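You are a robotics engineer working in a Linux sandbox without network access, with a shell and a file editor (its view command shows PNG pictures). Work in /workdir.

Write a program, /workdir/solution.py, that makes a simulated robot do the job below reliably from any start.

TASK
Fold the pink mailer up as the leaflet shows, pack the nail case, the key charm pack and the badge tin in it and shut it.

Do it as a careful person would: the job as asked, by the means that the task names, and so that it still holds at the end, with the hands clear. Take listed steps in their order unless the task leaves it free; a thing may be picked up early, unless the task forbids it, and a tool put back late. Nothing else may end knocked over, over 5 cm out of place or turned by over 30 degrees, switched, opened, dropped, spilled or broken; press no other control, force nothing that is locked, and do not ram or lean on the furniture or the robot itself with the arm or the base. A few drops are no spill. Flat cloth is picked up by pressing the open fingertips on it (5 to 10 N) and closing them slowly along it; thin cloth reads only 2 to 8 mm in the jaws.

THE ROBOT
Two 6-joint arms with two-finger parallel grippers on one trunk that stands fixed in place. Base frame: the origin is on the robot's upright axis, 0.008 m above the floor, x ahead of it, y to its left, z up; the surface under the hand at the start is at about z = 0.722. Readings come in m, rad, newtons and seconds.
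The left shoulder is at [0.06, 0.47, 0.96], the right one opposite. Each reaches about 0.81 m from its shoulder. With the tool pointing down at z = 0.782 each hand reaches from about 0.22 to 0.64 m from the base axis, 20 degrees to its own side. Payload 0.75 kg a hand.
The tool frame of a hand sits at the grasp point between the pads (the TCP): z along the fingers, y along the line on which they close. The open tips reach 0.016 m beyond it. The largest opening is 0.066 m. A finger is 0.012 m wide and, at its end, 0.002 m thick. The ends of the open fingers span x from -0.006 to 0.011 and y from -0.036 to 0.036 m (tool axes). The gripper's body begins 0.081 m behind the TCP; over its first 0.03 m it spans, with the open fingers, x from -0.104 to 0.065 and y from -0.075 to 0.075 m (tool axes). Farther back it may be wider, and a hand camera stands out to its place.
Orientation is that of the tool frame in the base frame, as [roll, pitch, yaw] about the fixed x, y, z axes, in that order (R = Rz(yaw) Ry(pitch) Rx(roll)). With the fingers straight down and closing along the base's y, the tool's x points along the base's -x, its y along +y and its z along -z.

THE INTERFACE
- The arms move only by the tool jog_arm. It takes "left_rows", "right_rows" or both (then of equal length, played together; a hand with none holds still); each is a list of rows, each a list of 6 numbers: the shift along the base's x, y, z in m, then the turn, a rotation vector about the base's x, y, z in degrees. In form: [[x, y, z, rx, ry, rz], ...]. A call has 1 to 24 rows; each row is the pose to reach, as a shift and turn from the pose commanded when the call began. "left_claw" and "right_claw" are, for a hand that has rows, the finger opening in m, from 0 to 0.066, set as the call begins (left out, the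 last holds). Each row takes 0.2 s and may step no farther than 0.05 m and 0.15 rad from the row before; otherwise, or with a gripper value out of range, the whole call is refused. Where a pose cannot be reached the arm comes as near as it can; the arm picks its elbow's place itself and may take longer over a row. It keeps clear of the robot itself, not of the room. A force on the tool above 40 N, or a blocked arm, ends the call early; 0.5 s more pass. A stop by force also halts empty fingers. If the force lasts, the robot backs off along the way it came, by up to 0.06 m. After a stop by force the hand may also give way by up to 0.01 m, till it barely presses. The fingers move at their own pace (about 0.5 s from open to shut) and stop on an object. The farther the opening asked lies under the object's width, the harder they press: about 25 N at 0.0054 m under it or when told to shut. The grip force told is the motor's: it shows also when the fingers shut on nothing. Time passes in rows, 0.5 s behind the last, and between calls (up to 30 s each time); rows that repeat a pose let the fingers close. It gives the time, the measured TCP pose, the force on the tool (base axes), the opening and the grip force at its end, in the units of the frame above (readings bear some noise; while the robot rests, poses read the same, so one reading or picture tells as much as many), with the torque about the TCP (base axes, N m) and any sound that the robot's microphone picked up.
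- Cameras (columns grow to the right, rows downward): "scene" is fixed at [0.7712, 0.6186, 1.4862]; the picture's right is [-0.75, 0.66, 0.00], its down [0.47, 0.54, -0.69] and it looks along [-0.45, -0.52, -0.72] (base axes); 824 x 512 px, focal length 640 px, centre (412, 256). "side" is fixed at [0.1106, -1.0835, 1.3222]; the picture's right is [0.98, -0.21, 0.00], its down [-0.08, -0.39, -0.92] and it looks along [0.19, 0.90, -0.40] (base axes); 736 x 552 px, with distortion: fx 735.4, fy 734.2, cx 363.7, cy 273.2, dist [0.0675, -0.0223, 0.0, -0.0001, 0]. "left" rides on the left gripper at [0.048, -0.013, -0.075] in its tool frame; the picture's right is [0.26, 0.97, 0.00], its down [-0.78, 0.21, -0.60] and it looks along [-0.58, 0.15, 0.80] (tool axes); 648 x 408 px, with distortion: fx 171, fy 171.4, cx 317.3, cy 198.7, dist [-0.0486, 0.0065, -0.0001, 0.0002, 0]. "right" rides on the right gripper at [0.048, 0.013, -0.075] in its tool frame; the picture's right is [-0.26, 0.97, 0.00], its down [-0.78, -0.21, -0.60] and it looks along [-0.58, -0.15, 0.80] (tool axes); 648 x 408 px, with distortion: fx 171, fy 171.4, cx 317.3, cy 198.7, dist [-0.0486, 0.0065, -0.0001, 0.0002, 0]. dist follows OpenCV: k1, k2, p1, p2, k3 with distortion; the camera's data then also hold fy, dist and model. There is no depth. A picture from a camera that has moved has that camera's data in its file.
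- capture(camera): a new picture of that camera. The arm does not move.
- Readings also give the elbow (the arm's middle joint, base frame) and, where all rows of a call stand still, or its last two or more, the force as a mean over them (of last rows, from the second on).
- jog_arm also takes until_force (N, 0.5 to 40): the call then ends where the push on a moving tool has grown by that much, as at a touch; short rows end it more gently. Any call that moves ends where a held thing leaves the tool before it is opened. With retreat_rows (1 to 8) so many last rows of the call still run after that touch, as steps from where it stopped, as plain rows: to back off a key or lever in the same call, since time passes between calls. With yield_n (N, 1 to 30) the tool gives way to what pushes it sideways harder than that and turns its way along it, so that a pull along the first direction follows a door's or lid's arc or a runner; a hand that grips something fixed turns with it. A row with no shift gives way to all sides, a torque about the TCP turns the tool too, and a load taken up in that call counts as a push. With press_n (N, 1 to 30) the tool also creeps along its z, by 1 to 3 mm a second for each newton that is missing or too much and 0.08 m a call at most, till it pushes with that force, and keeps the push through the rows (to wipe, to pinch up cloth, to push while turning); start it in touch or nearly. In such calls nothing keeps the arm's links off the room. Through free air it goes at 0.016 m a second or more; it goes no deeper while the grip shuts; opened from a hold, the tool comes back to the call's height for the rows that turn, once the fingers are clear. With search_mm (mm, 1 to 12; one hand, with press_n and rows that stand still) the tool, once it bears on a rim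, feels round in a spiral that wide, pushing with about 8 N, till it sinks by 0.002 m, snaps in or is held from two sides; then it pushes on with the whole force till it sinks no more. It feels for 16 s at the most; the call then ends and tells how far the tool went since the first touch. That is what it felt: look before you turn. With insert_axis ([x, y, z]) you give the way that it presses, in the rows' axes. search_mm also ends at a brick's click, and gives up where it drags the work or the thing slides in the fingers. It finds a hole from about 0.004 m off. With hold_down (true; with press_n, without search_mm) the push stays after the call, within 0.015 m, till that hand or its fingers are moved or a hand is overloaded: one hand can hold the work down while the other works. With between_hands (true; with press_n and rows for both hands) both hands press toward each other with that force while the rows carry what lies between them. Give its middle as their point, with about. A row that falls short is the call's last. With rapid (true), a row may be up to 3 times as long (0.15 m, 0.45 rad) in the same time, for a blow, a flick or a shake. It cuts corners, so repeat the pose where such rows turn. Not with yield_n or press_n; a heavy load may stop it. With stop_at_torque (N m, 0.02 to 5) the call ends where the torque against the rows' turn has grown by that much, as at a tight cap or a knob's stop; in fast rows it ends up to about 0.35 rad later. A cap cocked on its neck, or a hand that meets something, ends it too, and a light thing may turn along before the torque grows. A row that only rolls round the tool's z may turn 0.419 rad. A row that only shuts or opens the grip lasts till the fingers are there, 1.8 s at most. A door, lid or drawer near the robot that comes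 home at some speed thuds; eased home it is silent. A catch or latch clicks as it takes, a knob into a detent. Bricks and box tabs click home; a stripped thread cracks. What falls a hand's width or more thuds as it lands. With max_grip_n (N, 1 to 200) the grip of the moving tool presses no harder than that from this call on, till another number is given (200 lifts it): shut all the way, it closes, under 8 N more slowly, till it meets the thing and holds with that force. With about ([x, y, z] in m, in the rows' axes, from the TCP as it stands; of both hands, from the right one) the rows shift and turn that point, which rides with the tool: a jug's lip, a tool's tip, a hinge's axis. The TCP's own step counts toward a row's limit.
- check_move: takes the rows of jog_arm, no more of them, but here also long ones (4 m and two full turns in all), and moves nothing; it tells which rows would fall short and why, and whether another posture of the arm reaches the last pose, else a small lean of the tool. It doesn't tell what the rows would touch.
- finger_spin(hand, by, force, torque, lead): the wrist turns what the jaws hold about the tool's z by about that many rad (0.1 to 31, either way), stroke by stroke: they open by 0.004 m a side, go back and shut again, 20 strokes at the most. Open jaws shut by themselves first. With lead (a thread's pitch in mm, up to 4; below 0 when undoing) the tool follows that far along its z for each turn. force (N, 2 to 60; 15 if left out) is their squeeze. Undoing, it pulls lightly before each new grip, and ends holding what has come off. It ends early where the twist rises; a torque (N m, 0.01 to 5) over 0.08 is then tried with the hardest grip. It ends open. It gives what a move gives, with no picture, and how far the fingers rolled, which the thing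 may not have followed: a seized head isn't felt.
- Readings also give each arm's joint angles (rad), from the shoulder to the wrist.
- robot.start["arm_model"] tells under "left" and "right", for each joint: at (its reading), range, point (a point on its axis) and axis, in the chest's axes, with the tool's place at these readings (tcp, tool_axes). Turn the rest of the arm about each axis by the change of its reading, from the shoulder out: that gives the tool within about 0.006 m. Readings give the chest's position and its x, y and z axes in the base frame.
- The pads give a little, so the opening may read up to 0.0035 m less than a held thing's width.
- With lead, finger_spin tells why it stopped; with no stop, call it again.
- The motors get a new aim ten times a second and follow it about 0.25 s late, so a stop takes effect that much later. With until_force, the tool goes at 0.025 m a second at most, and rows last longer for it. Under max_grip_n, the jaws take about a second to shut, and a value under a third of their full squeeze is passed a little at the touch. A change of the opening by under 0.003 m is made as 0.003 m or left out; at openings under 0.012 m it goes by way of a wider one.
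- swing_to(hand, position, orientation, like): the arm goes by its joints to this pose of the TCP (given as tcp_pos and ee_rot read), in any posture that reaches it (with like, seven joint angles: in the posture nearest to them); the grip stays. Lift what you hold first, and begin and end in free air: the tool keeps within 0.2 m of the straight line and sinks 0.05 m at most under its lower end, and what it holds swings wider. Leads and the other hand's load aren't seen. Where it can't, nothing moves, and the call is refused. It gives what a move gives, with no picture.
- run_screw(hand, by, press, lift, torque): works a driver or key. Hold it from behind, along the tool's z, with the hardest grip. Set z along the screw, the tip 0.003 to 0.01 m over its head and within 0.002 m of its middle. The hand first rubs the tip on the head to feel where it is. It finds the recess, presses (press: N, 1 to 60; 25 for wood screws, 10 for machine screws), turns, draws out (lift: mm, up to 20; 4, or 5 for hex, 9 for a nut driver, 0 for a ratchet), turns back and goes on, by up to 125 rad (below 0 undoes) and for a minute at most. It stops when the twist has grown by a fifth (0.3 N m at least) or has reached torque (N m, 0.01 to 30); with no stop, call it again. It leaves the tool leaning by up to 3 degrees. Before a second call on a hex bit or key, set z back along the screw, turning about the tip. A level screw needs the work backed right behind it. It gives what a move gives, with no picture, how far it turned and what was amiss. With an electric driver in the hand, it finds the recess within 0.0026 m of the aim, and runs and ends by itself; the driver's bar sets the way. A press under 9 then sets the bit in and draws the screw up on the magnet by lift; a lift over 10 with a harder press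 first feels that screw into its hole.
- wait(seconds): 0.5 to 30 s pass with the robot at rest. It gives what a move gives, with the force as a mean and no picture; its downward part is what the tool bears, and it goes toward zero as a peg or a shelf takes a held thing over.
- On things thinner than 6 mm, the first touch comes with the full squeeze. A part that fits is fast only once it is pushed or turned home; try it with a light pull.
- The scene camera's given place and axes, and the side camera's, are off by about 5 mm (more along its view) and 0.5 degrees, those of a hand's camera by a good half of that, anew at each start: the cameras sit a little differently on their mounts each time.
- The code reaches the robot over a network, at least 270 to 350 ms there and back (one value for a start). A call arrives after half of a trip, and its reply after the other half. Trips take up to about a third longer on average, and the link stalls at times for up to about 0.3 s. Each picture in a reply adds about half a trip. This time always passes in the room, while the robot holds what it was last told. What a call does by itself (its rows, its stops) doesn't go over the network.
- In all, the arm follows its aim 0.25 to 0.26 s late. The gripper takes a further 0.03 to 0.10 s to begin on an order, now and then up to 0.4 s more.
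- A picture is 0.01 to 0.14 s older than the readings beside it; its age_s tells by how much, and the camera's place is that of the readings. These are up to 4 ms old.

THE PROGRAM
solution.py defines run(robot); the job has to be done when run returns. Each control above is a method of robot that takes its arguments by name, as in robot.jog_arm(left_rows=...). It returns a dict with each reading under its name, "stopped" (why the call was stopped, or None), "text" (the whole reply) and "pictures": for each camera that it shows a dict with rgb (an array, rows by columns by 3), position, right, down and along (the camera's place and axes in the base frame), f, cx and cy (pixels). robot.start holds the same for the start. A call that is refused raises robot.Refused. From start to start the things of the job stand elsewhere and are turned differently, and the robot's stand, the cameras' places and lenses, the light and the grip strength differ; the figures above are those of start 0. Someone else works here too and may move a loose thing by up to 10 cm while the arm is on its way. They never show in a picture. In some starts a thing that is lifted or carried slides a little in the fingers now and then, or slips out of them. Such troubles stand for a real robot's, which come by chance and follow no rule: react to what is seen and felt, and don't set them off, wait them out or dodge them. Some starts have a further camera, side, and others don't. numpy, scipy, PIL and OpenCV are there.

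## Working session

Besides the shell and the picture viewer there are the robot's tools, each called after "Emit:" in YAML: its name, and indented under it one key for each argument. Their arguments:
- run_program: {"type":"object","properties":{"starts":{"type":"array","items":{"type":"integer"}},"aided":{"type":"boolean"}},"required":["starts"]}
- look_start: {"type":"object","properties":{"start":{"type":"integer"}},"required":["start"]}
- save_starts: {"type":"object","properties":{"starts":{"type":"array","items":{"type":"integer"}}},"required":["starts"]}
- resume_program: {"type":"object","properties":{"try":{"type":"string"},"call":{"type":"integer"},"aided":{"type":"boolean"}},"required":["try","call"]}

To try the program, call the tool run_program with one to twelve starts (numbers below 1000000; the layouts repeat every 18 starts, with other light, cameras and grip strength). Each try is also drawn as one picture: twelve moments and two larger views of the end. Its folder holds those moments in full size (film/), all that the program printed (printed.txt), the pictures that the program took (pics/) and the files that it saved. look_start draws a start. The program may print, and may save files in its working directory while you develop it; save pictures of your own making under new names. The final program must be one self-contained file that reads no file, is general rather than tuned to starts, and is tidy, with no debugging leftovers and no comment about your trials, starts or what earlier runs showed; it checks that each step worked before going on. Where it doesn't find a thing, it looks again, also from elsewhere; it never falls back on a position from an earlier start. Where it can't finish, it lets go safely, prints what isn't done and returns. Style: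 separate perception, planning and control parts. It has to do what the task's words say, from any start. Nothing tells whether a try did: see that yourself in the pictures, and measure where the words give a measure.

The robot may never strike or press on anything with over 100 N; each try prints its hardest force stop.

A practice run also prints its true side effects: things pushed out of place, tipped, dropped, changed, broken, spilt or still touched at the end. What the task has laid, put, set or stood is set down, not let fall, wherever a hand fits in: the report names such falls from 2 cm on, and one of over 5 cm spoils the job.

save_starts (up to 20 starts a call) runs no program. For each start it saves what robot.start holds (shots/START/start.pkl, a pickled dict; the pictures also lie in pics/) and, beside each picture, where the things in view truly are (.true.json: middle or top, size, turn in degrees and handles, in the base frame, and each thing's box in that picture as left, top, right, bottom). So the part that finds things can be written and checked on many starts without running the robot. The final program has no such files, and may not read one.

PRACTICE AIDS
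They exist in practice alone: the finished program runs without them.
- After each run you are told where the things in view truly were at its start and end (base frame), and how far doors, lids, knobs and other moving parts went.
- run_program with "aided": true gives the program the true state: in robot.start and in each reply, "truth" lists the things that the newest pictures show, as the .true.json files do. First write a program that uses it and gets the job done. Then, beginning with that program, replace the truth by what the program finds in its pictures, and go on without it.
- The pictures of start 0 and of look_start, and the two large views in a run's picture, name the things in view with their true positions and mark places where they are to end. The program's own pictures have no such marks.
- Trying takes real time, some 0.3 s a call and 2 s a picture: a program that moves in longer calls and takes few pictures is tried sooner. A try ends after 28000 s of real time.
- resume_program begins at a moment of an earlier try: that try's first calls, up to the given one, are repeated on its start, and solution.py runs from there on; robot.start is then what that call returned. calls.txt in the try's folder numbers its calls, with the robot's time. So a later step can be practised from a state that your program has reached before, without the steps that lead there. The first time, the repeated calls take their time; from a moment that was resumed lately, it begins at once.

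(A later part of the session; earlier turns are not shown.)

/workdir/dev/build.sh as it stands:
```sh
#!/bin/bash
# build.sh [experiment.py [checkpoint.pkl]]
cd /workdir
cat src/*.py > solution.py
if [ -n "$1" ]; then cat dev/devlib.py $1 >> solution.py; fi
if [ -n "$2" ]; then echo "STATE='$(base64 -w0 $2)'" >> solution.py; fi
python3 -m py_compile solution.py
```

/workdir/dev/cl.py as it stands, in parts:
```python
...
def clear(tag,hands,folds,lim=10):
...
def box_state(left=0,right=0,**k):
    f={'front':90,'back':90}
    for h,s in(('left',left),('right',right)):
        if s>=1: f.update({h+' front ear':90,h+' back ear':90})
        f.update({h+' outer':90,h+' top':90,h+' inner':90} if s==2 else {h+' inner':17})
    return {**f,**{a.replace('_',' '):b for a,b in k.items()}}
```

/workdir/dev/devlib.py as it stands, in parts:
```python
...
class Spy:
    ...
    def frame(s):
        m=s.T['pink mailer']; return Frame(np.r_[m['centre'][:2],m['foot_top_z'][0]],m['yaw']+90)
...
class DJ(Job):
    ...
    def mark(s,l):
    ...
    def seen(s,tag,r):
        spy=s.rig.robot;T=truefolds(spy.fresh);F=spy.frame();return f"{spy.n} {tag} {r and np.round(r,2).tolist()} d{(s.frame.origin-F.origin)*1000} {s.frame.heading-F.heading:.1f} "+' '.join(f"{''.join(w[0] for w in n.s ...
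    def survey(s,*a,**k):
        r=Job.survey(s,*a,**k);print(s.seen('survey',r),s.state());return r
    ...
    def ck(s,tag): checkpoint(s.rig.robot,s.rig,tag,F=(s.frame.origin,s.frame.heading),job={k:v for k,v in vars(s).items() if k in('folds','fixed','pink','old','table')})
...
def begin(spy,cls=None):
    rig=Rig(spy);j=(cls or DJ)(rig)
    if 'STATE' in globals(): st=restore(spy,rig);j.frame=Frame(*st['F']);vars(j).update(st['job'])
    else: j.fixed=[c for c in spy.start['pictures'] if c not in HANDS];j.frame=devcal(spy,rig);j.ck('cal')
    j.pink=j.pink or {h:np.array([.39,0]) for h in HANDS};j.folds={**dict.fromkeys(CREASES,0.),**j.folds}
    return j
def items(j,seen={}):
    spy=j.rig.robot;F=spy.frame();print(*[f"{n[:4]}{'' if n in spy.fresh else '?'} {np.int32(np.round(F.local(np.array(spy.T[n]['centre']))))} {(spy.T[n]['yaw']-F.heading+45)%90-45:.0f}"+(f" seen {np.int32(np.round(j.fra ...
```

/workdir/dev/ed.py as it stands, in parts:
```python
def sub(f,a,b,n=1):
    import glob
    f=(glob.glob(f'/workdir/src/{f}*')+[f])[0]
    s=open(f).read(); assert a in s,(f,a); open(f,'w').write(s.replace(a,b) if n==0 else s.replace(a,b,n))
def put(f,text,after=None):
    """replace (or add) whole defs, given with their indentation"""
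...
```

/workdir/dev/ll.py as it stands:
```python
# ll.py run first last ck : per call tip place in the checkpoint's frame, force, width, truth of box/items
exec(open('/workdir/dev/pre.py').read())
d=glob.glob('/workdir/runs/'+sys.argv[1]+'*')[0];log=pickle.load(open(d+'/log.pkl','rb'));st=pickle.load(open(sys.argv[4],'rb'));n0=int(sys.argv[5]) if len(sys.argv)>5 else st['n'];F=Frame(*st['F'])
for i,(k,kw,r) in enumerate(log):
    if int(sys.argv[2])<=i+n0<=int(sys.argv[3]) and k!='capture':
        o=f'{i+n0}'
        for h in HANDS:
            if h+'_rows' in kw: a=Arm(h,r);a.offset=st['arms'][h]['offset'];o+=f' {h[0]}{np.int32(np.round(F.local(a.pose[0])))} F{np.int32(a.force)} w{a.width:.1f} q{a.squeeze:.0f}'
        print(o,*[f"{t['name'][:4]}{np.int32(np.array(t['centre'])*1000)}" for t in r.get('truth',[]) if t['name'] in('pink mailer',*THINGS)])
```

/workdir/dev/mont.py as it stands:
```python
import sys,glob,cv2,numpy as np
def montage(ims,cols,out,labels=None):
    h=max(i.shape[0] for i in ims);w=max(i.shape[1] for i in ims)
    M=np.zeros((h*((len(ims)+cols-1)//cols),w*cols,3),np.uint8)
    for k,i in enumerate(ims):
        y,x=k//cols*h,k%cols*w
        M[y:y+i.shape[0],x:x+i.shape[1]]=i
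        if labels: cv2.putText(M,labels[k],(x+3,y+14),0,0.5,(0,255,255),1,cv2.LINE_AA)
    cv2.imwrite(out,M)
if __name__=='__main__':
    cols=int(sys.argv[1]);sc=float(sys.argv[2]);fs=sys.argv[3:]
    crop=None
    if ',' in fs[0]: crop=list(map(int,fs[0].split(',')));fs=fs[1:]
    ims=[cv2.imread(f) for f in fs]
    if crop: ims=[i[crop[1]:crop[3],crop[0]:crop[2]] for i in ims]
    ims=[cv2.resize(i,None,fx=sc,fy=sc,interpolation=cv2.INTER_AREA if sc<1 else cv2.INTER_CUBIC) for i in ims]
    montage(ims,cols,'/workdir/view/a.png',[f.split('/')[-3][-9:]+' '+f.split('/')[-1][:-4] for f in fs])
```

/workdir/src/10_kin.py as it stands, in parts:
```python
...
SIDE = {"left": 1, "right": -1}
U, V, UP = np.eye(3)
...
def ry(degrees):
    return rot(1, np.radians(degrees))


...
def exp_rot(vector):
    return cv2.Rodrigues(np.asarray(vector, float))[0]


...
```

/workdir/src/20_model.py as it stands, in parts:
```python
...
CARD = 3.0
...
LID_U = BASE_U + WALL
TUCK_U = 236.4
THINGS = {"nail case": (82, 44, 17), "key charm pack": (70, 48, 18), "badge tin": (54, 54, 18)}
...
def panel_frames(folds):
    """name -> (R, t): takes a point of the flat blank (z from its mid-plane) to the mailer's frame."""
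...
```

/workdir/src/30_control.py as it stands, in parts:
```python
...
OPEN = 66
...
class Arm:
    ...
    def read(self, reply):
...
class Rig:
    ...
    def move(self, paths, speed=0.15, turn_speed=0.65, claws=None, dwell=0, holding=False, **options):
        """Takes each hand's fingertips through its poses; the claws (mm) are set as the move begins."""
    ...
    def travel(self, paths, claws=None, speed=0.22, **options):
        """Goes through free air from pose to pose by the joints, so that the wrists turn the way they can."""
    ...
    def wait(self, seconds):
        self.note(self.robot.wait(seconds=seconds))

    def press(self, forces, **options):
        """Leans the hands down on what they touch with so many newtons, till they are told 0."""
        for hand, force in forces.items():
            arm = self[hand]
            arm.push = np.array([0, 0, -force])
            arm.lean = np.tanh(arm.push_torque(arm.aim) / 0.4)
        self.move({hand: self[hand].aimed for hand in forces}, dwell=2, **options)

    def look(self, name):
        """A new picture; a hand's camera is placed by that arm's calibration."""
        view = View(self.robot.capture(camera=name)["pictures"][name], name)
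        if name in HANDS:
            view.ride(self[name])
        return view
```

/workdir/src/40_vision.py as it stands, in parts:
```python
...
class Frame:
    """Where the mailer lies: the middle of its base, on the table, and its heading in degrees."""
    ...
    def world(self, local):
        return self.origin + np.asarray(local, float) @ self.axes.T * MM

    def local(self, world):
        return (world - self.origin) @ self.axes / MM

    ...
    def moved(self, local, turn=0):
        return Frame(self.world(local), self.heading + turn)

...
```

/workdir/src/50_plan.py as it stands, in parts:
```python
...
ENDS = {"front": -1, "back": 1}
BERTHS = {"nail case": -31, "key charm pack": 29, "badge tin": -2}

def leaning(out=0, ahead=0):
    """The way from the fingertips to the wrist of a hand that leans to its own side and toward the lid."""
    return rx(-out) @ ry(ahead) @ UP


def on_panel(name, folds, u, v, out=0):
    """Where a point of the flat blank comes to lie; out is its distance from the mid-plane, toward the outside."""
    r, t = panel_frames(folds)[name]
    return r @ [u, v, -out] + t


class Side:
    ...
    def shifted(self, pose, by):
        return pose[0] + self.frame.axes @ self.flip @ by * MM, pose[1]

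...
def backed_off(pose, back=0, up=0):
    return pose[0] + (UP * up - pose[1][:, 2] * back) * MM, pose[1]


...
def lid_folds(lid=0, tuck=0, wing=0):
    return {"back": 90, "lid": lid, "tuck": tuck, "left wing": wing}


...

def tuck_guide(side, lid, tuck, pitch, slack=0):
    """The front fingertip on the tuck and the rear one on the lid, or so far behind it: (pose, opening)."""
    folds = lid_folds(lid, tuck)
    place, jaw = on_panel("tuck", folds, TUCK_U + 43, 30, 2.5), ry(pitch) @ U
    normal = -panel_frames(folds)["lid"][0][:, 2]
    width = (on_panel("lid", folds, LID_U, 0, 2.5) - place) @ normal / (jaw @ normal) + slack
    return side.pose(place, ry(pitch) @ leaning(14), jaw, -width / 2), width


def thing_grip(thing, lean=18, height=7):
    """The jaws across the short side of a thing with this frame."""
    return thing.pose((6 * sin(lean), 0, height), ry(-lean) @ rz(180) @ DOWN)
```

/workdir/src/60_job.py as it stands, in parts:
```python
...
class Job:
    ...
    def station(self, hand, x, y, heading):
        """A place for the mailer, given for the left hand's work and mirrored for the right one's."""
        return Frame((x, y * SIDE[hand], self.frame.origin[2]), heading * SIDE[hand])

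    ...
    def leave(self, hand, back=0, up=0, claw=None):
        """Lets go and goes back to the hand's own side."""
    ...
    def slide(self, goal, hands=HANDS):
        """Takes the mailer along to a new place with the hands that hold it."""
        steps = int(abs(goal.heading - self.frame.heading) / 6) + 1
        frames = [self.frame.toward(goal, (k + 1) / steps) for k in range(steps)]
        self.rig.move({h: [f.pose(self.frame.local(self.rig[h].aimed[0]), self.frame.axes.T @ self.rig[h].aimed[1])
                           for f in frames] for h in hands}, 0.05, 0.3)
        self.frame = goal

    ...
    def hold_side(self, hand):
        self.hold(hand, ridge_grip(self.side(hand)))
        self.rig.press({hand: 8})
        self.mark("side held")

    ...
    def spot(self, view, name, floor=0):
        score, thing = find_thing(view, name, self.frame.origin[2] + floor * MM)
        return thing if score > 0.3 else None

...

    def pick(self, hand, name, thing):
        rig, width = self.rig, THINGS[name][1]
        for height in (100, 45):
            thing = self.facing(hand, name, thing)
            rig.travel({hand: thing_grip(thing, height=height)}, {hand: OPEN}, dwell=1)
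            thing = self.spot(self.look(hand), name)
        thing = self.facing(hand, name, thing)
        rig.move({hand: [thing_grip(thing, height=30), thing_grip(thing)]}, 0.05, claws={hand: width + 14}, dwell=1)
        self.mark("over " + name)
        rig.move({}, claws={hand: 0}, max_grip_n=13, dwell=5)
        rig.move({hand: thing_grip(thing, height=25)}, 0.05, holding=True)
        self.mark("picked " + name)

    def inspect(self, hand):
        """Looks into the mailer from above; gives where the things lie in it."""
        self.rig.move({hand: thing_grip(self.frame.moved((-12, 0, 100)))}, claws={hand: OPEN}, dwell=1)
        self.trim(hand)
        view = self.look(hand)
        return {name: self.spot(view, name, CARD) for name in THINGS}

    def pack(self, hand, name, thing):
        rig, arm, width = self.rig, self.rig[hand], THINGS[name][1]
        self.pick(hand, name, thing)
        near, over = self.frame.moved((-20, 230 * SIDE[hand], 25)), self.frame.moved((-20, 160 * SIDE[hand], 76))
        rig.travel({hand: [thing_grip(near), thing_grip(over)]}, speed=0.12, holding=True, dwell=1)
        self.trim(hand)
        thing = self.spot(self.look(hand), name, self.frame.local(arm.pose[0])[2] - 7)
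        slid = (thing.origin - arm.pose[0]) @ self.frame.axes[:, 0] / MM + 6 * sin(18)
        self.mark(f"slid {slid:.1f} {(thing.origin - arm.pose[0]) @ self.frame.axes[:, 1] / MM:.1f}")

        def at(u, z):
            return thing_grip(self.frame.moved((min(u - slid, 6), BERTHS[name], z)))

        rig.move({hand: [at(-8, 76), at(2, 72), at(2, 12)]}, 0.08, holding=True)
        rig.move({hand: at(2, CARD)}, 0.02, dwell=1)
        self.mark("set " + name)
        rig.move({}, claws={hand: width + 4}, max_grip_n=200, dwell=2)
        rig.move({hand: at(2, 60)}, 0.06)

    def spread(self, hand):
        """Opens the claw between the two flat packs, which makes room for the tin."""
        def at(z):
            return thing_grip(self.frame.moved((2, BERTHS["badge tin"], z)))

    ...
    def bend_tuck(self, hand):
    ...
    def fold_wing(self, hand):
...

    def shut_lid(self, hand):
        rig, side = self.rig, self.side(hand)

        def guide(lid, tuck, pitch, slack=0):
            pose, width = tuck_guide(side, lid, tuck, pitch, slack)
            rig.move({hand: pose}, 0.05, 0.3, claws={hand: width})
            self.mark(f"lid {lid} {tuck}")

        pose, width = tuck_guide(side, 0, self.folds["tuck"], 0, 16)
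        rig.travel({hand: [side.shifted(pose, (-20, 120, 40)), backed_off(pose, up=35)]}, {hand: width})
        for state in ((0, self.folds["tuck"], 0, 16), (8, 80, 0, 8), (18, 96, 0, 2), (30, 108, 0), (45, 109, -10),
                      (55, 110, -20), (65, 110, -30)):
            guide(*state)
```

```bash
cd /workdir && dev/o
```

```text
== runs/038_start8
307 survey [348.0, 0.86] d[-8.1 -9.1 0.2] -1.0 (401,11,4) 
316 picked nail case t635 (401,11,4) |
318 trim [91.0, 0.96] d[-6. -6.2 0.4] -0.7 
320 slid -0.7 -1.1 t640 (401,11,4) | r w43 q12 F[ -8 -12 1] e[ 0 1 -2]
323 set nail case t648 (401,11,4) | r w43 q12 F[ -7 -11 4] e[ 1 -3 0]
327 trim [111.0, 0.9] d[-7. -5.4 1. ] -1.0 
nail [ 3 -35 11] 0 seen [ 5 -36] -0; key [ 40 -364 9] -2; badg [ 51 254 9] 7 seen [ 50 247] -3;
331 survey [357.0, 0.88] d[-8.9 -7.8 1. ] -1.1 (401,11,4) 
340 picked key charm pack t676 (401,11,4) |
343 trim [69.0, 0.92] d[-6.6 -6.8 0.7] -0.6 
345 slid -0.3 -1.0 t685 (401,11,4) | r w46 q13 F[ -8 -13 1] e[-1 2 -1]
348 set key charm pack t693 (401,11,4) | r w46 q13 F[-2 -5 3] e[2 1 2]
352 trim [114.0, 0.88] d[-7. -4.9 0.8] -0.9 
nail [ 3 -35 11] 0 seen [ 5 -36] -1; key [ 2 26 12] 1 seen [ 3 26] 1; badg [ 51 254 9] 7 seen [ 53 249] -3;
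359 spread t709 (402,12,4) | r w56 q0 F[-6 -9 4] e[ 2 -2 0]
363 trim [104.0, 0.86] d[-7.9 -4.4 1. ] -1.1 
nail [ 3 -61 11] 3 seen [ 3 -63] 3; key [ 5 51 12] -7 seen [ 6 51] -6; badg [ 50 253 9] 7 seen [ 48 245] -3;
367 survey [358.0, 0.77] d[-9.4 -8.3 1. ] -1.1 (402,12,4) 
369 survey [317.0, 0.79] d[-10.9 -2.7 1. ] -1.3 (402,12,4) 
378 picked badge tin t738 (402,12,4) | l w52 q13 F[ 2 -1 -10] e[-3 1 -2]
380 trim [84.0, 0.83] d[-6.8 -3.5 1.1] -0.8 
382 slid 0.5 -1.6 t742 (402,12,4) | l w52 q12 F[-7 12 1] e[-2 2 -1]
385 set badge tin t750 (402,19,3) | l w52 q13 F[ 2 -5 2] e[ 2 -2 1]
389 trim [92.0, 0.82] d[-6.1 -7.5 0.9] -0.5 
nail [ 2 -68 11] 0 seen [ 5 -70] 0; key [ 9 64 12] -1 seen [11 64] -3; badg [ 2 -8 12] -19 seen [ 2 -6] -3;
393 survey [317.0, 0.82] d[-10.5 -3.4 0.9] -0.7 rbe:83/90 (402,19,3) 
395 survey [362.0, 0.74] d[-8.2 -8. 0.9] -0.7 rbe:83/90 (402,19,3) 
CHECKPOINT packed call 395
400 side held t776 (403,14,3) | r w9 q33 F[4 6 9] e[ 0 -1 0]
402 survey [293.0, 0.8] d[-10.9 -2.6 0.9] -0.7 (403,14,3) 
CHECKPOINT held call 402
407 tuck gripped t789 (403,14,3) l=2 tf=-2 | l w2 q33 F[-12 7 2] e[ 0 -2 0] r w9 q33 F[4 6 9] e[ 0 -1 0]
409 tuck 55 t794 (404,14,3) l=4 tf=49 | l w2 q33 F[ 2 -2 5] e[-2 -3 1] r w9 q32 F[ 3 7 10] e[ 0 -2 0]
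411 tuck 112 t797 (404,14,3) tf=106 | l w2 q33 F[-10 2 7] e[-4 -2 0] r w9 q33 F[ 4 7 10] e[ 0 -2 0]
413 tuck 55 t801 (404,14,3) tf=51 | l w2 q34 F[-1 -2 -4] e[-3 -2 -1] r w9 q33 F[ 4 7 10] e[ 0 -2 0]
416 tuck bent t805 (404,14,3) l=1 | l w30 q0 F[10 -5 -7] e[-2 -3 1] r w9 q33 F[4 5 9] e[ 0 -2 0]
419 wing pushed t816 (403,14,3) llw=93 | l w46 q0 F[-11 9 6] e[1 1 0] r w9 q33 F[ 3 6 11] e[ 0 -2 -1]
423 wing pinched t820 (402,13,4) llw=160 | l w9 q2 F[-8 5 5] e[1 1 1] r w9 q33 F[ 2 5 10] e[ 0 -2 -1]
426 wing done t825 (402,13,4) llw=88 | l w46 q0 F[ 13 -4 -10] e[ 1 -2 1] r w9 q33 F[ 3 5 12] e[ 0 -2 -1]
428 survey [379.0, 0.71] d[-10.6 -2.6 0.9] -1.9 (402,13,4) 
CHECKPOINT wing call 428
```

```bash
cd /workdir && python3 dev/ll.py 038 353 362 runs/036_start8/ck_end.pkl;python3 dev/ll.py 038 383 389 runs/036_start8/ck_end.pkl; python3 dev/mont.py 3 0.8 runs/038_start8/c363_right.png runs/038_start8/c381_left.png runs/038_start8/c389_left.png
```

```text
354 r[ 7  1 33] F[1 4 4] w0.0 q26 pink[401  11 737] nail[406 -24 747] key [401  37 748] badg[434 268 745]
355 r[ 6 -1 14] F[-2 -4  4] w0.0 q26 pink[401  11 737] nail[406 -24 747] key [401  37 748] badg[434 268 745]
356 r[ 7  0 14] F[-4 -7  5] w17.9 q0 pink[401  11 737] nail[407 -29 747] key [401  46 748] badg[434 268 745]
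357 r[ 7  0 14] F[-5 -9  4] w35.9 q0 pink[401  11 737] nail[407 -39 747] key [401  55 748] badg[434 268 745]
358 r[ 7 -1 13] F[-6 -9  4] w55.8 q0 pink[402  12 737] nail[409 -49 747] key [403  63 748] badg[434 268 745]
360 r[ 7 -1 13] F[-5 -9  4] w39.8 q0 pink[402  12 737] nail[409 -49 747] key [403  63 748] badg[434 268 745]
361 r[ 7  1 67] F[-1 -2 -8] w39.8 q0 pink[402  12 737] nail[409 -49 747] key [403  63 748] badg[434 268 745]
362 r[ -9   2 107] F[ 6  9 -6] w65.5 q0 pink[402  12 737] nail[409 -49 747] key [403  63 748] badg[434 268 745]
383 l[ 7  3 24] F[0 0 7] w52.3 q12 pink[402  12 737] nail[409 -49 747] key [403  63 748] badg[403  12 762]
384 l[ 8  1 11] F[ 2 -5  2] w52.3 q13 pink[402  19 737] nail[409 -44 747] key [404  57 764] badg[403  11 750]
386 l[ 8  2 11] F[ 2 -5  3] w58.1 q0 pink[402  19 737] nail[408 -49 747] key [408  83 748] badg[404  11 748]
387 l[ 7  5 68] F[-1  3 -8] w58.1 q0 pink[402  19 737] nail[408 -49 747] key [408  83 748] badg[404  11 748]
388 l[ -8   8 106] F[ 1 -2 -5] w65.9 q0 pink[402  19 737] nail[408 -49 747] key [408  83 748] badg[404  11 748]
```

View /workdir/view/a.png

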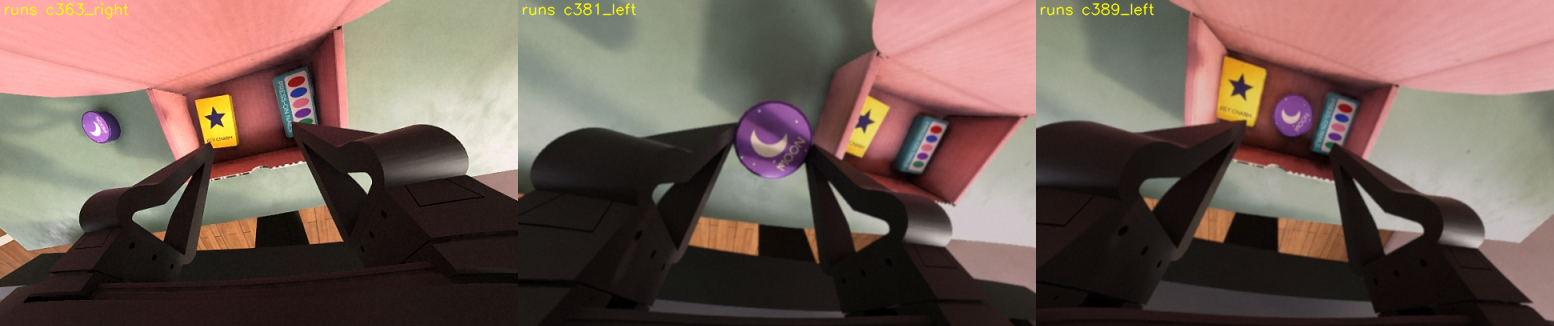

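```bash
cd /workdir
cat > /tmp/p.py <<'EOF'
exec(open('/workdir/dev/ed.py').read())
sub('60','def pick(self, hand, name, thing):','def pick(self, hand, name, thing, depth):')
sub('60','[thing_grip(thing, height=30), thing_grip(thing)]','[thing_grip(thing, height=30), thing_grip(thing, height=depth)]')
sub('60','def pack(self, hand, name, thing):','def pack(self, hand, name, thing, berth):')
sub('60','        self.pick(hand, name, thing)\n','        between = name == "badge tin"\n        self.pick(hand, name, thing, 7 + 3 * between)\n')
sub('60','[2] - 7)','[2] - 7 - 3 * between)')
sub('60','BERTHS[name], z)))','berth, z)))')
sub('60','at(2, 72), at(2, 12)]','at(2, 72), at(2, 26)]')
sub('60','at(2, CARD)}, 0.02','at(2, CARD + 8 * between)}, 0.02')
sub('50','{"nail case": -31, "key charm pack": 29, "badge tin": -2}','{"nail case": -29, "key charm pack": 31, "badge tin": 0}')
EOF
python3 /tmp/p.py; cat > dev/e17.py <<'EOF'
def main(spy):
    j=begin(spy);j.skip=('over','left ','pushed','picked','tuck g','tuck 55','wing pu');rig=j.rig
    for name,hand in zip(THINGS,('right','right','left')):
        j.survey(hand);t=j.spot(j.look(hand),name) or Frame(np.r_[spy.T[name]['centre'][:2],j.frame.origin[2]],spy.T[name]['yaw']+90*('key' in name))
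        j.pack(hand,name,t,BERTHS[name] if hand=='right' else np.mean([j.frame.local(seen[n].origin)[1] for n in list(THINGS)[:2]])*0+gap);items(j,j.inspect(hand))
        if 'key' in name: j.spread(hand);seen=j.inspect(hand);items(j,seen);gap=np.mean([j.frame.local(seen[n].origin)[1] for n in list(THINGS)[:2]])-1
        rig.move({hand:thing_grip(j.frame.moved((-25,195*SIDE[hand],170)))})
        if 'key' in name: j.survey(hand);j.ck('two')
    j.survey('left');j.survey('right');j.ck('packed')
    j.hold_side('right');j.survey('left')
    j.bend_tuck('left');j.fold_wing('left');j.leave('right',back=15,up=35,claw=30);j.survey('right');j.survey('left',{'tuck':(20,90)})
    j.hold_side('left');j.survey('right');j.fold_wing('right');j.leave('left',back=15,up=35,claw=30);j.survey('right');j.survey('left');j.ck('wings')
    j.shut_lid('left');j.ck('lid')
EOF
dev/build.sh dev/e17.py runs/036_start8/ck_end.pkl
```

```text
(no output)
```

Emit:
resume_program:
  try: "036_start8"
  call: 305
  aided: true

```text
start 8: the program ran to its end; ended at 902 s after 159 calls; force stops 0; side effects: order box lid is still touched; order box flap is still touched; picture: runs/039_start8/film.png
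truly, at the start (base frame, m): pink mailer middle [0.322, 0.01, 0.737], turned -88.0 degrees; nail case middle [0.356, -0.318, 0.744], turned 114.0 degrees; pink mailer inside top [0.326, 0.01, 0.739], turned -88.0 degrees; key charm pack middle [0.466, -0.349, 0.745], turned 92.0 degrees; badge tin middle [0.431, 0.263, 0.745], turned 9.0 degrees; pink mailer right inner wall middle [0.33, -0.189, 0.737], turned to 0.0 degrees (shut 90.0, open 0.0); pink mailer right wall top middle [0.328, -0.155, 0.737], turned to 0.0 degrees (shut 90.0, open 0.0); pink mailer right outer wall middle [0.327, -0.12, 0.737], turned to -0.0 degrees (shut 90.0, open 0.0); pink mailer front wall middle [0.232, 0.006, 0.737], turned to -0.0 degrees (shut 90.0, open 0.0); pink mailer right front ear middle [0.238, -0.115, 0.737], turned to -0.0 degrees (shut 90.0, open 0.0); pink mailer left front ear middle [0.228, 0.127, 0.737], turned to -0.0 degrees (shut 90.0, open 0.0); pink mailer left outer wall middle [0.316, 0.14, 0.737], turned to -0.0 degrees (shut 90.0, open 0.0); pink mailer right back ear middle [0.416, -0.108, 0.737], turned to 0.0 degrees (shut 90.0, open 0.0); pink mailer left wall top middle [0.315, 0.175, 0.737], turned to 0.0 degrees (shut 90.0, open 0.0); pink mailer back wall middle [0.412, 0.014, 0.737], turned to -0.0 degrees (shut 90.0, open 0.0); pink mailer left back ear middle [0.406, 0.135, 0.737], turned to 0.0 degrees (shut 90.0, open 0.0)
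truly, at the end (base frame, m): pink mailer middle [0.404, 0.01, 0.737], turned -87.0 degrees; nail case middle [0.413, -0.051, 0.747], turned -170.0 degrees; pink mailer inside top [0.408, 0.01, 0.739], turned -87.0 degrees; key charm pack middle [0.405, 0.064, 0.748], turned -90.0 degrees; badge tin middle [0.404, 0.006, 0.748], turned -17.0 degrees; pink mailer tuck flap middle [0.349, 0.007, 0.823], turned to 97.1 degrees (shut 90.0, open 0.0); pink mailer lid middle [0.409, 0.01, 0.825], turned to 63.2 degrees (shut 90.0, open 0.0); pink mailer front wall middle [0.345, 0.007, 0.769], turned to 89.9 degrees (shut 90.0, open 0.0); pink mailer left lid wing middle [0.394, 0.097, 0.804], turned to 88.4 degrees (shut 90.0, open 0.0); pink mailer left wall top middle [0.399, 0.105, 0.8], turned to 89.7 degrees (shut 90.0, open 0.0); pink mailer left outer wall middle [0.399, 0.108, 0.769], turned to 89.6 degrees (shut 90.0, open 0.0); pink mailer right lid wing middle [0.403, -0.078, 0.804], turned to 88.4 degrees (shut 90.0, open 0.0); pink mailer back wall middle [0.462, 0.013, 0.769], turned to 91.2 degrees (shut 90.0, open 0.0); pink mailer right wall top middle [0.408, -0.085, 0.801], turned to 86.8 degrees (shut 90.0, open 0.0); pink mailer right inner wall middle [0.408, -0.081, 0.77], turned to 92.5 degrees (shut 90.0, open 0.0); pink mailer right outer wall middle [0.409, -0.088, 0.769], turned to 89.6 degrees (shut 90.0, open 0.0)
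truly, parts that move: pink mailer right inner wall turns from 90 (shut) to 0 (open) degrees: 0 at the start, 0 to 93 on the way, 92.5 at the end; pink mailer right wall top turns from 90 (shut) to 0 (open) degrees: 0 at the start, 0 to 87.7 on the way, 86.8 at the end; pink mailer right outer wall turns from 90 (shut) to 0 (open) degrees: -0 at the start, -0 to 90.1 on the way, 89.6 at the end; pink mailer front wall turns from 90 (shut) to 0 (open) degrees: -0 at the start, -0 to 89.9 on the way, 89.9 at the end; pink mailer right front ear turns from 90 (shut) to 0 (open) degrees: -0 at the start, -0 to 89.7 on the way, 89.5 at the end; pink mailer left front ear turns from 90 (shut) to 0 (open) degrees: -0 at the start, -0 to 89.5 on the way, 89.5 at the end; pink mailer left outer wall turns from 90 (shut) to 0 (open) degrees: -0 at the start, -0 to 90.3 on the way, 89.6 at the end; pink mailer right back ear turns from 90 (shut) to 0 (open) degrees: 0 at the start, 0 to 89.6 on the way, 89.5 at the end
```

```bash
cd /workdir && dev/o | grep -v "trim\|slid"
```

```text
== runs/039_start8
307 survey [348.0, 0.86] d[-8.1 -9.1 0.2] -1.0 (401,11,4) 
322 set nail case t648 (401,11,4) | r w43 q12 F[-4 -5 5] e[ 1 -2 0]
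nail [ 3 -33 11] 0 seen [ 6 -34] -0; key [ 40 -364 9] -2; badg [ 51 254 9] 7 seen [ 50 246] -3;
330 survey [344.0, 0.83] d[-8.6 -8.8 1.2] -1.1 (401,11,4) 
346 set key charm pack t692 (401,11,4) | r w46 q13 F[2 5 4] e[2 2 2]
nail [ 3 -33 11] 0 seen [ 6 -34] -0; key [ 3 28 12] 0 seen [ 5 28] 1; badg [ 51 254 9] 7 seen [ 50 246] -3;
357 spread t708 (401,15,4) | r w56 q0 F[ -9 -17 4] e[ 2 -3 -1]
nail [ 8 -63 11] 7 seen [ 7 -63] 7; key [ 5 49 12] -3 seen [ 7 50] -4; badg [ 51 250 9] 7 seen [ 47 244] -3;
365 survey [359.0, 0.83] d[-8.4 -8.5 1.1] -1.4 (401,15,4) 
CHECKPOINT two call 365
367 survey [294.0, 0.81] d[-9.4 -3.2 1.1] -1.3 (401,15,4) 
382 set badge tin t748 (401,15,4) | l w52 q12 F[-3 4 4] e[ 0 2 -2]
nail [ 8 -63 11] 7 seen [ 10 -64] 7; key [ 6 54 12] -3 seen [ 7 55] -4; badg [ 2 -5 12] -20 seen [ 2 -4] -3;
390 survey [308.0, 0.76] d[-10.2 -3.4 0.7] -1.3 rbe:83/90 (401,15,4) 
392 survey [360.0, 0.77] d[-7.8 -7.7 0.7] -1.3 rbe:83/90 (401,15,4) 
CHECKPOINT packed call 392
397 side held t775 (402,11,4) | r w9 q33 F[ 5 10 10] e[ 0 -1 0]
399 survey [290.0, 0.81] d[-11.3 -3.3 0.7] -1.2 (402,11,4) 
406 tuck 112 t795 (402,10,3) l=5 tf=106 | l w2 q32 F[-9 2 9] e[-4 -2 0] r w9 q33 F[ 5 11 9] e[ 0 -1 0]
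410 tuck bent t802 (402,10,4) l=1 tf=52 | l w30 q0 F[10 -5 -8] e[-2 -2 1] r w9 q33 F[5 9 9] e[ 0 -1 0]
416 wing pinched t816 (401,10,4) llw=161 | l w13 q1 F[-6 6 5] e[2 1 1] r w9 q33 F[ 4 8 11] e[ 0 -2 0]
419 wing done t821 (401,10,4) llw=88 | l w46 q0 F[12 -4 -8] e[ 1 -2 1] r w9 q33 F[ 4 8 10] e[ 0 -2 0]
424 survey [395.0, 0.69] d[-8.7 -5.3 0.7] -0.5 rfe:85/90 (401,10,4) 
426 survey [406.0, 0.73] d[-10.4 -2.8 0.7] -1.2 rfe:85/90 (401,10,4) 
431 side held t848 (401,11,4) | l w9 q33 F[ 6 -10 10] e[ 2 -2 1]
433 survey [384.0, 0.66] d[-9.5 -6.3 0.7] -0.6 rfe:85/90 (401,11,4) 
439 wing pinched t864 (399,11,3) l=-1 rlw=158 | l w9 q33 F[ 6 -12 12] e[ 1 -1 1] r w10 q2 F[-16 -8 6] e[ 1 -3 2]
442 wing done t868 (398,10,3) l=1 rlw=87 | l w9 q32 F[ 7 -11 10] e[ 1 -1 1] r w46 q0 F[15 5 -8] e[-1 1 1]
447 survey [383.0, 0.7] d[-7.7 -7.4 0.7] -0.4 (397,11,3) 
449 survey [397.0, 0.78] d[-8.6 -4.3 0.7] -1.0 (397,11,3) 
CHECKPOINT wings call 449
452 lid 0 51.55913812310363 t888 (397,11,3) | l w51 q0 F[ 17 -17 4] e[-1 -1 6]
454 lid 8 80 t890 (397,11,3) l=8 tf=74 | l w54 q0 F[ 17 -18 2] e[1 0 4]
456 lid 18 96 t892 (398,11,3) l=15 tf=90 | l w50 q0 F[ 16 -17 2] e[ 2 -1 7]
458 lid 30 108 t895 (398,10,3) l=26 tf=98 | l w51 q3 F[ 8 -9 6] e[ 2 -3 11]
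460 lid 45 109 t897 (397,10,3) l=40 tf=102 | l w53 q1 F[ 6 -6 0] e[ 1 -3 9]
462 lid 55 110 t900 (399,10,3) l=50 | l w54 q2 F[ 7 -14 0] e[ 0 -3 8]
464 lid 65 110 t902 (404,10,3) l=63 tf=97 | l w54 q2 F[ 1 -4 7] e[ 0 -4 4]
CHECKPOINT lid call 464
```

```bash
cd /workdir
cat > /tmp/p.py <<'EOF'
exec(open('/workdir/dev/ed.py').read())
put('50','''
def tuck_guide(side, lid, tuck, pitch, slack=0):
    """The front fingertip on the tuck and the rear one on the lid, or so far behind it: (pose, opening)."""
    folds = lid_folds(lid, tuck)
    place, jaw = on_panel("tuck", folds, TUCK_U + 43, 30, 2.5), ry(pitch) @ U
    normal = -panel_frames(folds)["lid"][0][:, 2]
    width = (on_panel("lid", folds, LID_U, 0, 2.5) - place) @ normal / (jaw @ normal) + slack
    return side.pose(place - UP * 4, ry(pitch) @ leaning(14), jaw, -width / 2), width


def lid_push(side, lid, pitch):
    """The rear fingertip of the open claw on the lid's middle; the other one hangs in front of the mailer."""
    place = on_panel("lid", lid_folds(lid), LID_U + 66, 30, 2.5)
    return side.pose(place, ry(pitch) @ leaning(14), ry(pitch) @ U, OPEN / 2)


def tipped(pose, pivot, turn):
    r = exp_rot(np.radians(turn))
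    return pivot + r @ (pose[0] - pivot), r @ pose[1]
''')
put('60','''
    def shut_lid(self, hand):
        rig, side = self.rig, self.side(hand)

        def guide(lid, tuck, pitch, slack=0):
            pose, width = tuck_guide(side, lid, tuck, pitch, slack)
            rig.move({hand: pose}, 0.05, 0.3, claws={hand: width})
            self.mark(f"lid {lid} {tuck}")

        pose, width = tuck_guide(side, 0, self.folds["tuck"], 0, 16)
        rig.travel({hand: [side.shifted(pose, (-20, 120, 40)), backed_off(pose, up=35)]}, {hand: width})
        for state in ((0, round(self.folds["tuck"]), 0, 16), (8, 80, 0, 12), (18, 96, 0, 8), (30, 108, 0), (42, 116, -10),
                      (53, 118, -20), (65, 117, -30)):
            guide(*state)
        rig.move({hand: lid_push(side, 72, -12)}, 0.04, 0.3, claws={hand: OPEN})
        self.mark("lid 72")
        rig.move({hand: [lid_push(side, 80, -5), lid_push(side, 90, 0)]}, 0.03, 0.3)
        self.mark("lid 90")
        rig.press({hand: 10})
        self.mark("lid pressed")
''')
EOF
python3 /tmp/p.py; cat > dev/e18.py <<'EOF'
def main(spy):
    j=begin(spy);rig=j.rig
    j.hold_side('left');rig.press({'left':0});j.slide(j.station('left',.385,.06,0),['left']);j.leave('left',back=15,up=35,claw=30);j.survey('left');j.ck('near')
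    j.shut_lid('left');items(j);j.ck('lid')
    rig.press({'left':0});j.mark('unpressed');rig.move({'left':backed_off(rig['left'].aimed,up=40)},0.02);j.mark('up');rig.wait(5);j.mark('later')
EOF
dev/build.sh dev/e18.py runs/039_start8/ck_wings.pkl;cat > /tmp/c2.py <<'EOF'
exec(open('/workdir/dev/cl.py').read())
for v,w in((-56,44),(54,48)):
 for lam in(13,18):
  for tip in(16,22):
   for z in(3,30):
    s=np.sign(v);T=F.moved((3,v,z));clear(f'{v} {lam} {tip} z{z}',{'right':(tipped(thing_grip(T,lam),T.world((0,-s*w/2,0)),U*s*tip),w+5)},box_state(2,2),7)
EOF
python3 /tmp/c2.py | sed 's/[RL]f./base:[0-9]//g' | grep -v z30
```

```text
sed: -e expression #1, char 21: unknown option to 's'
Exception ignored on flushing sys.stdout:
BrokenPipeError: [Errno 32] Broken pipe
```

Emit:
resume_program:
  try: "039_start8"
  call: 449
  aided: true

```text
start 8: the program ran to its end; ended at 945 s after 38 calls; force stops 0; side effects: order box flap is still touched; picture: runs/040_start8/film.png
truly, at the start (base frame, m): pink mailer middle [0.322, 0.01, 0.737], turned -88.0 degrees; nail case middle [0.356, -0.318, 0.744], turned 114.0 degrees; pink mailer inside top [0.326, 0.01, 0.739], turned -88.0 degrees; key charm pack middle [0.466, -0.349, 0.745], turned 92.0 degrees; badge tin middle [0.431, 0.263, 0.745], turned 9.0 degrees; pink mailer right inner wall middle [0.33, -0.189, 0.737], turned to 0.0 degrees (shut 90.0, open 0.0); pink mailer right wall top middle [0.328, -0.155, 0.737], turned to 0.0 degrees (shut 90.0, open 0.0); pink mailer right outer wall middle [0.327, -0.12, 0.737], turned to -0.0 degrees (shut 90.0, open 0.0); pink mailer front wall middle [0.232, 0.006, 0.737], turned to -0.0 degrees (shut 90.0, open 0.0); pink mailer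 right front ear middle [0.238, -0.115, 0.737], turned to -0.0 degrees (shut 90.0, open 0.0); pink mailer left front ear middle [0.228, 0.127, 0.737], turned to -0.0 degrees (shut 90.0, open 0.0); pink mailer left outer wall middle [0.316, 0.14, 0.737], turned to -0.0 degrees (shut 90.0, open 0.0); pink mailer right back ear middle [0.416, -0.108, 0.737], turned to 0.0 degrees (shut 90.0, open 0.0); pink mailer left wall top middle [0.315, 0.175, 0.737], turned to 0.0 degrees (shut 90.0, open 0.0); pink mailer back wall middle [0.412, 0.014, 0.737], turned to -0.0 degrees (shut 90.0, open 0.0); pink mailer left back ear middle [0.406, 0.135, 0.737], turned to 0.0 degrees (shut 90.0, open 0.0)
truly, at the end (base frame, m): pink mailer middle [0.389, 0.067, 0.737], turned -89.0 degrees; nail case middle [0.396, 0.01, 0.747], turned -177.0 degrees; pink mailer inside top [0.393, 0.067, 0.739], turned -89.0 degrees; key charm pack middle [0.393, 0.122, 0.748], turned -92.0 degrees; badge tin middle [0.39, 0.062, 0.748], turned -18.0 degrees; pink mailer tuck flap middle [0.323, 0.065, 0.845], turned to 57.5 degrees (shut 90.0, open 0.0); pink mailer lid middle [0.397, 0.067, 0.829], turned to 58.6 degrees (shut 90.0, open 0.0); pink mailer left lid wing middle [0.382, 0.154, 0.809], turned to 88.3 degrees (shut 90.0, open 0.0); pink mailer front wall middle [0.33, 0.065, 0.769], turned to 90.7 degrees (shut 90.0, open 0.0); pink mailer left wall top middle [0.386, 0.162, 0.8], turned to 89.3 degrees (shut 90.0, open 0.0); pink mailer left outer wall middle [0.386, 0.165, 0.769], turned to 89.6 degrees (shut 90.0, open 0.0); pink mailer right lid wing middle [0.387, -0.021, 0.809], turned to 88.3 degrees (shut 90.0, open 0.0); pink mailer back wall middle [0.447, 0.068,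 0.769], turned to 91.2 degrees (shut 90.0, open 0.0); pink mailer right wall top middle [0.391, -0.028, 0.801], turned to 86.8 degrees (shut 90.0, open 0.0); pink mailer right inner wall middle [0.391, -0.025, 0.77], turned to 92.5 degrees (shut 90.0, open 0.0); pink mailer right outer wall middle [0.391, -0.032, 0.769], turned to 89.6 degrees (shut 90.0, open 0.0)
truly, parts that move: pink mailer right inner wall turns from 90 (shut) to 0 (open) degrees: 0 at the start, 0 to 93 on the way, 92.5 at the end; pink mailer right wall top turns from 90 (shut) to 0 (open) degrees: 0 at the start, 0 to 87.7 on the way, 86.8 at the end; pink mailer right outer wall turns from 90 (shut) to 0 (open) degrees: -0 at the start, -0 to 90.1 on the way, 89.6 at the end; pink mailer front wall turns from 90 (shut) to 0 (open) degrees: -0 at the start, -0 to 91.2 on the way, 90.7 at the end; pink mailer right front ear turns from 90 (shut) to 0 (open) degrees: -0 at the start, -0 to -0 on the way, -0 at the end; pink mailer left front ear turns from 90 (shut) to 0 (open) degrees: -0 at the start, -0 to -0 on the way, -0 at the end; pink mailer left outer wall turns from 90 (shut) to 0 (open) degrees: -0 at the start, -0 to 90.3 on the way, 89.6 at the end; pink mailer right back ear turns from 90 (shut) to 0 (open) degrees: 0 at the start, 0 to 0 on the way, 0 at the end
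```

```bash
cd /workdir && dev/o; python3 /tmp/c2.py | grep -v z30
```

```text
== runs/040_start8
454 side held t894 (397,12,2) | l w9 q34 F[ 1 -1 9] e[ 3 0 -1]
460 survey [389.0, 0.72] d[-8. -3.7 0.7] -0.7 (391,64,1) 
CHECKPOINT near call 460
463 lid 0 51 t912 (391,64,1) tf=54 | l w50 q0 F[ 4 -3 6] e[-1 -1 2]
465 lid 8 80 t914 (391,64,1) l=8 tf=78 | l w57 q0 F[ 16 -14 2] e[ 2 -1 5]
467 lid 18 96 t916 (391,64,1) l=17 tf=92 | l w57 q0 F[ 14 -13 3] e[ 2 -1 7]
469 lid 30 108 t918 (389,64,1) l=27 tf=108 | l w51 q1 F[ 5 -4 4] e[ 1 -3 8]
471 lid 42 116 t921 (388,64,1) l=37 tf=115 | l w50 q2 F[ 9 -10 2] e[ 1 -3 8]
473 lid 53 118 t923 (389,64,1) l=49 tf=117 | l w50 q2 F[ 8 -11 0] e[ 1 -3 7]
475 lid 65 117 t925 (389,64,1) l=63 | l w50 q3 F[ 2 -4 6] e[-1 -3 6]
477 lid 72 t928 (391,66,1) l=67 tf=82 | l w66 q0 F[-8 11 3] e[ 3 -1 4]
479 lid 90 t930 (391,66,1) l=84 rlw=89 tf=62 | l w66 q0 F[-11 12 6] e[ 2 -2 5]
481 lid pressed t932 (391,66,1) l=86 tf=55 | l w66 q0 F[ 6 -5 13] e[ 1 -1 3]
nail [ 6 -56 11] 1; key [ 5 55 12] -3; badg [ 1 -5 12] -20;
CHECKPOINT lid call 481
483 unpressed t934 (391,66,1) | l w66 q0 F[0 0 1] e[ 1 -1 3]
485 up t938 (389,67,1) l=59 tf=58 | l w66 q0 F[-3 2 -8] e[-1 -1 0]
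487 later t944 (389,67,1) | l w66 q0 F[-2 2 -8] e[-1 -1 1]
-56 13 16 z3 rq[ 54 -20  73 -117] Rf0/Rtop:5 Rf0/Rinner:4
-56 13 22 z3 rq[ 43 -22  84 -119] Rf1/table:7 Rf1/base:4
-56 18 16 z3 rq[ 59 -25  69 -113] Rf0/Rfront ear:7 Rf0/Rtop:4 Rf0/Rinner:2 Rf1/table:7 Rf1/base:4
-56 18 22 z3 rq[ 49 -27  78 -115] Rrail/front:6 Rf1/table:6
54 13 16 z3 rq[ 59  -3  43 -119] Rf0/base:4 Rf1/Ltop:5 Rf1/Linner:4
54 13 22 z3 rq[ 67  2  34 -123] Rf0/table:7
54 18 16 z3 rq[ 62 -11  39 -111] Rf0/table:7 Rf0/base:4 Rf1/Ltop:4 Rf1/Linner:3
54 18 22 z3 rq[ 70  -7  29 -113] Rrail/front:6 Rf0/table:6 Rf0/base:3
```

```bash
cd /workdir && cat > /tmp/p.py <<'EOF'
exec(open('/workdir/dev/ed.py').read())
put('50','''
def lid_push(side, lid, pitch, width):
    """The rear fingertip on the lid's middle; the other one comes clear of the tuck."""
    place = on_panel("lid", lid_folds(lid), LID_U + 68, 30, 2.5)
    return side.pose(place - UP * 4, ry(pitch) @ leaning(14), ry(pitch) @ U, width / 2)
''')
sub('60','(65, 117, -30))','(62, 117, -28), (69, 113, -32))')
sub('60','''        rig.move({hand: lid_push(side, 72, -12)}, 0.04, 0.3, claws={hand: OPEN})
        self.mark("lid 72")
        rig.move({hand: [lid_push(side, 80, -5), lid_push(side, 90, 0)]}, 0.03, 0.3)
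        self.mark("lid 90")
''','''        for state in ((74, -15, 53), (78, -8, 60), (90, 0, OPEN)):
            rig.move({hand: lid_push(side, *state)}, 0.03, 0.3, claws={hand: state[2]})
            self.mark(f"lid {state}")
''')
EOF
python3 /tmp/p.py; cat > dev/e18.py <<'EOF'
def main(spy):
    j=begin(spy);rig=j.rig;j.skip=('lid 0','lid 8','lid 18','lid 30','lid 42')
    j.shut_lid('left');items(j);j.ck('lid')
    rig.press({'left':0});j.mark('unpressed');rig.move({'left':backed_off(rig['left'].aimed,up=40)},0.02);j.mark('up');rig.wait(5);j.mark('later')
EOF
dev/build.sh dev/e18.py runs/040_start8/ck_near.pkl
```

```text
(no output)
```

Emit:
resume_program:
  try: "040_start8"
  call: 460
  aided: true

```text
start 8: the program ran to its end; ended at 946 s after 26 calls; force stops 0; side effects: none; picture: runs/041_start8/film.png
truly, at the start (base frame, m): pink mailer middle [0.322, 0.01, 0.737], turned -88.0 degrees; nail case middle [0.356, -0.318, 0.744], turned 114.0 degrees; pink mailer inside top [0.326, 0.01, 0.739], turned -88.0 degrees; key charm pack middle [0.466, -0.349, 0.745], turned 92.0 degrees; badge tin middle [0.431, 0.263, 0.745], turned 9.0 degrees; pink mailer right inner wall middle [0.33, -0.189, 0.737], turned to 0.0 degrees (shut 90.0, open 0.0); pink mailer right wall top middle [0.328, -0.155, 0.737], turned to 0.0 degrees (shut 90.0, open 0.0); pink mailer right outer wall middle [0.327, -0.12, 0.737], turned to -0.0 degrees (shut 90.0, open 0.0); pink mailer front wall middle [0.232, 0.006, 0.737], turned to -0.0 degrees (shut 90.0, open 0.0); pink mailer right front ear middle [0.238, -0.115, 0.737], turned to -0.0 degrees (shut 90.0, open 0.0); pink mailer left front ear middle [0.228, 0.127, 0.737], turned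 to -0.0 degrees (shut 90.0, open 0.0); pink mailer left outer wall middle [0.316, 0.14, 0.737], turned to -0.0 degrees (shut 90.0, open 0.0); pink mailer right back ear middle [0.416, -0.108, 0.737], turned to 0.0 degrees (shut 90.0, open 0.0); pink mailer left wall top middle [0.315, 0.175, 0.737], turned to 0.0 degrees (shut 90.0, open 0.0); pink mailer back wall middle [0.412, 0.014, 0.737], turned to -0.0 degrees (shut 90.0, open 0.0); pink mailer left back ear middle [0.406, 0.135, 0.737], turned to 0.0 degrees (shut 90.0, open 0.0)
truly, at the end (base frame, m): pink mailer middle [0.392, 0.066, 0.737], turned -88.0 degrees; nail case middle [0.4, 0.01, 0.747], turned -176.0 degrees; pink mailer inside top [0.396, 0.066, 0.739], turned -88.0 degrees; key charm pack middle [0.395, 0.121, 0.748], turned -91.0 degrees; badge tin middle [0.393, 0.061, 0.748], turned -18.0 degrees; pink mailer lid middle [0.392, 0.066, 0.798], turned to 91.1 degrees (shut 90.0, open 0.0); pink mailer front wall middle [0.333, 0.064, 0.769], turned to 89.2 degrees (shut 90.0, open 0.0); pink mailer tuck flap middle [0.336, 0.064, 0.768], turned to 88.5 degrees (shut 90.0, open 0.0); pink mailer left wall top middle [0.389, 0.161, 0.8], turned to 89.3 degrees (shut 90.0, open 0.0); pink mailer left lid wing middle [0.39, 0.154, 0.775], turned to 89.1 degrees (shut 90.0, open 0.0); pink mailer left inner wall middle [0.389, 0.158, 0.769], turned to 90.0 degrees (shut 90.0, open 0.0); pink mailer left outer wall middle [0.389, 0.165, 0.769], turned to 89.6 degrees (shut 90.0, open 0.0); pink mailer back wall middle [0.45, 0.068, 0.769], turned to 91.2 degrees (shut 90.0, open 0.0); pink mailer right wall top middle [0.395, -0.029, 0.801], turned to 86.8 degrees (shut 90.0, open 0.0); pink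 mailer right lid wing middle [0.395, -0.021, 0.775], turned to 89.1 degrees (shut 90.0, open 0.0); pink mailer right inner wall middle [0.395, -0.025, 0.77], turned to 92.5 degrees (shut 90.0, open 0.0)
truly, parts that move: pink mailer right inner wall turns from 90 (shut) to 0 (open) degrees: 0 at the start, 0 to 92.5 on the way, 92.5 at the end; pink mailer right wall top turns from 90 (shut) to 0 (open) degrees: 0 at the start, 0 to 86.8 on the way, 86.8 at the end; pink mailer right outer wall turns from 90 (shut) to 0 (open) degrees: -0 at the start, -0 to 89.6 on the way, 89.6 at the end; pink mailer front wall turns from 90 (shut) to 0 (open) degrees: -0 at the start, -0 to 89.8 on the way, 89.2 at the end; pink mailer right front ear turns from 90 (shut) to 0 (open) degrees: -0 at the start, -0 to -0 on the way, -0 at the end; pink mailer left front ear turns from 90 (shut) to 0 (open) degrees: -0 at the start, -0 to -0 on the way, -0 at the end; pink mailer left outer wall turns from 90 (shut) to 0 (open) degrees: -0 at the start, -0 to 89.7 on the way, 89.6 at the end; pink mailer right back ear turns from 90 (shut) to 0 (open) degrees: 0 at the start, 0 to 0 on the way, 0 at the end
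```

```bash
cd /workdir && dev/o
```

```text
== runs/041_start8
468 lid 53 118 t920 (392,64,1) l=51 tf=114 | l w49 q3 F[ 8 -12 0] e[ 1 -3 6]
470 lid 62 117 t922 (393,64,1) l=62 tf=112 | l w49 q3 F[ 2 -4 7] e[-1 -3 5]
472 lid 69 113 t924 (396,65,1) l=68 tf=105 | l w54 q0 F[ 0 0 12] e[ 2 -2 7]
474 lid (74, -15, 53) t927 (396,65,1) l=74 rlw=89 tf=101 | l w52 q1 F[-7 10 4] e[ 2 -3 4]
476 lid (78, -8, 60) t929 (394,66,2) l=77 | l w60 q0 F[-8 10 3] e[ 2 -2 4]
478 lid (90, 0, 66) t931 (393,66,2) l=89 tf=91 | l w66 q0 F[-8 12 3] e[ 3 -2 4]
480 lid pressed t933 (392,66,2) l=91 tf=88 | l w66 q0 F[ 2 -1 13] e[ 2 -1 1]
nail [ 6 -56 11] 2; key [ 5 56 12] -3; badg [ 1 -4 12] -20;
CHECKPOINT lid call 480
482 unpressed t935 (392,66,2) | l w66 q0 F[ 4 -4 1] e[ 2 -2 1]
484 up t939 (392,66,2) | l w66 q0 F[-2 1 -8] e[-1 0 0]
486 later t945 (392,66,2) | l w66 q0 F[-1 2 -8] e[-1 0 0]
```

```bash
cd /workdir
python3 dev/mont.py 4 1.3 220,130,520,400 runs/041_start8/c47[04]_scene.png runs/041_start8/c48[06]_scene.png
```

```text
(no output)
```

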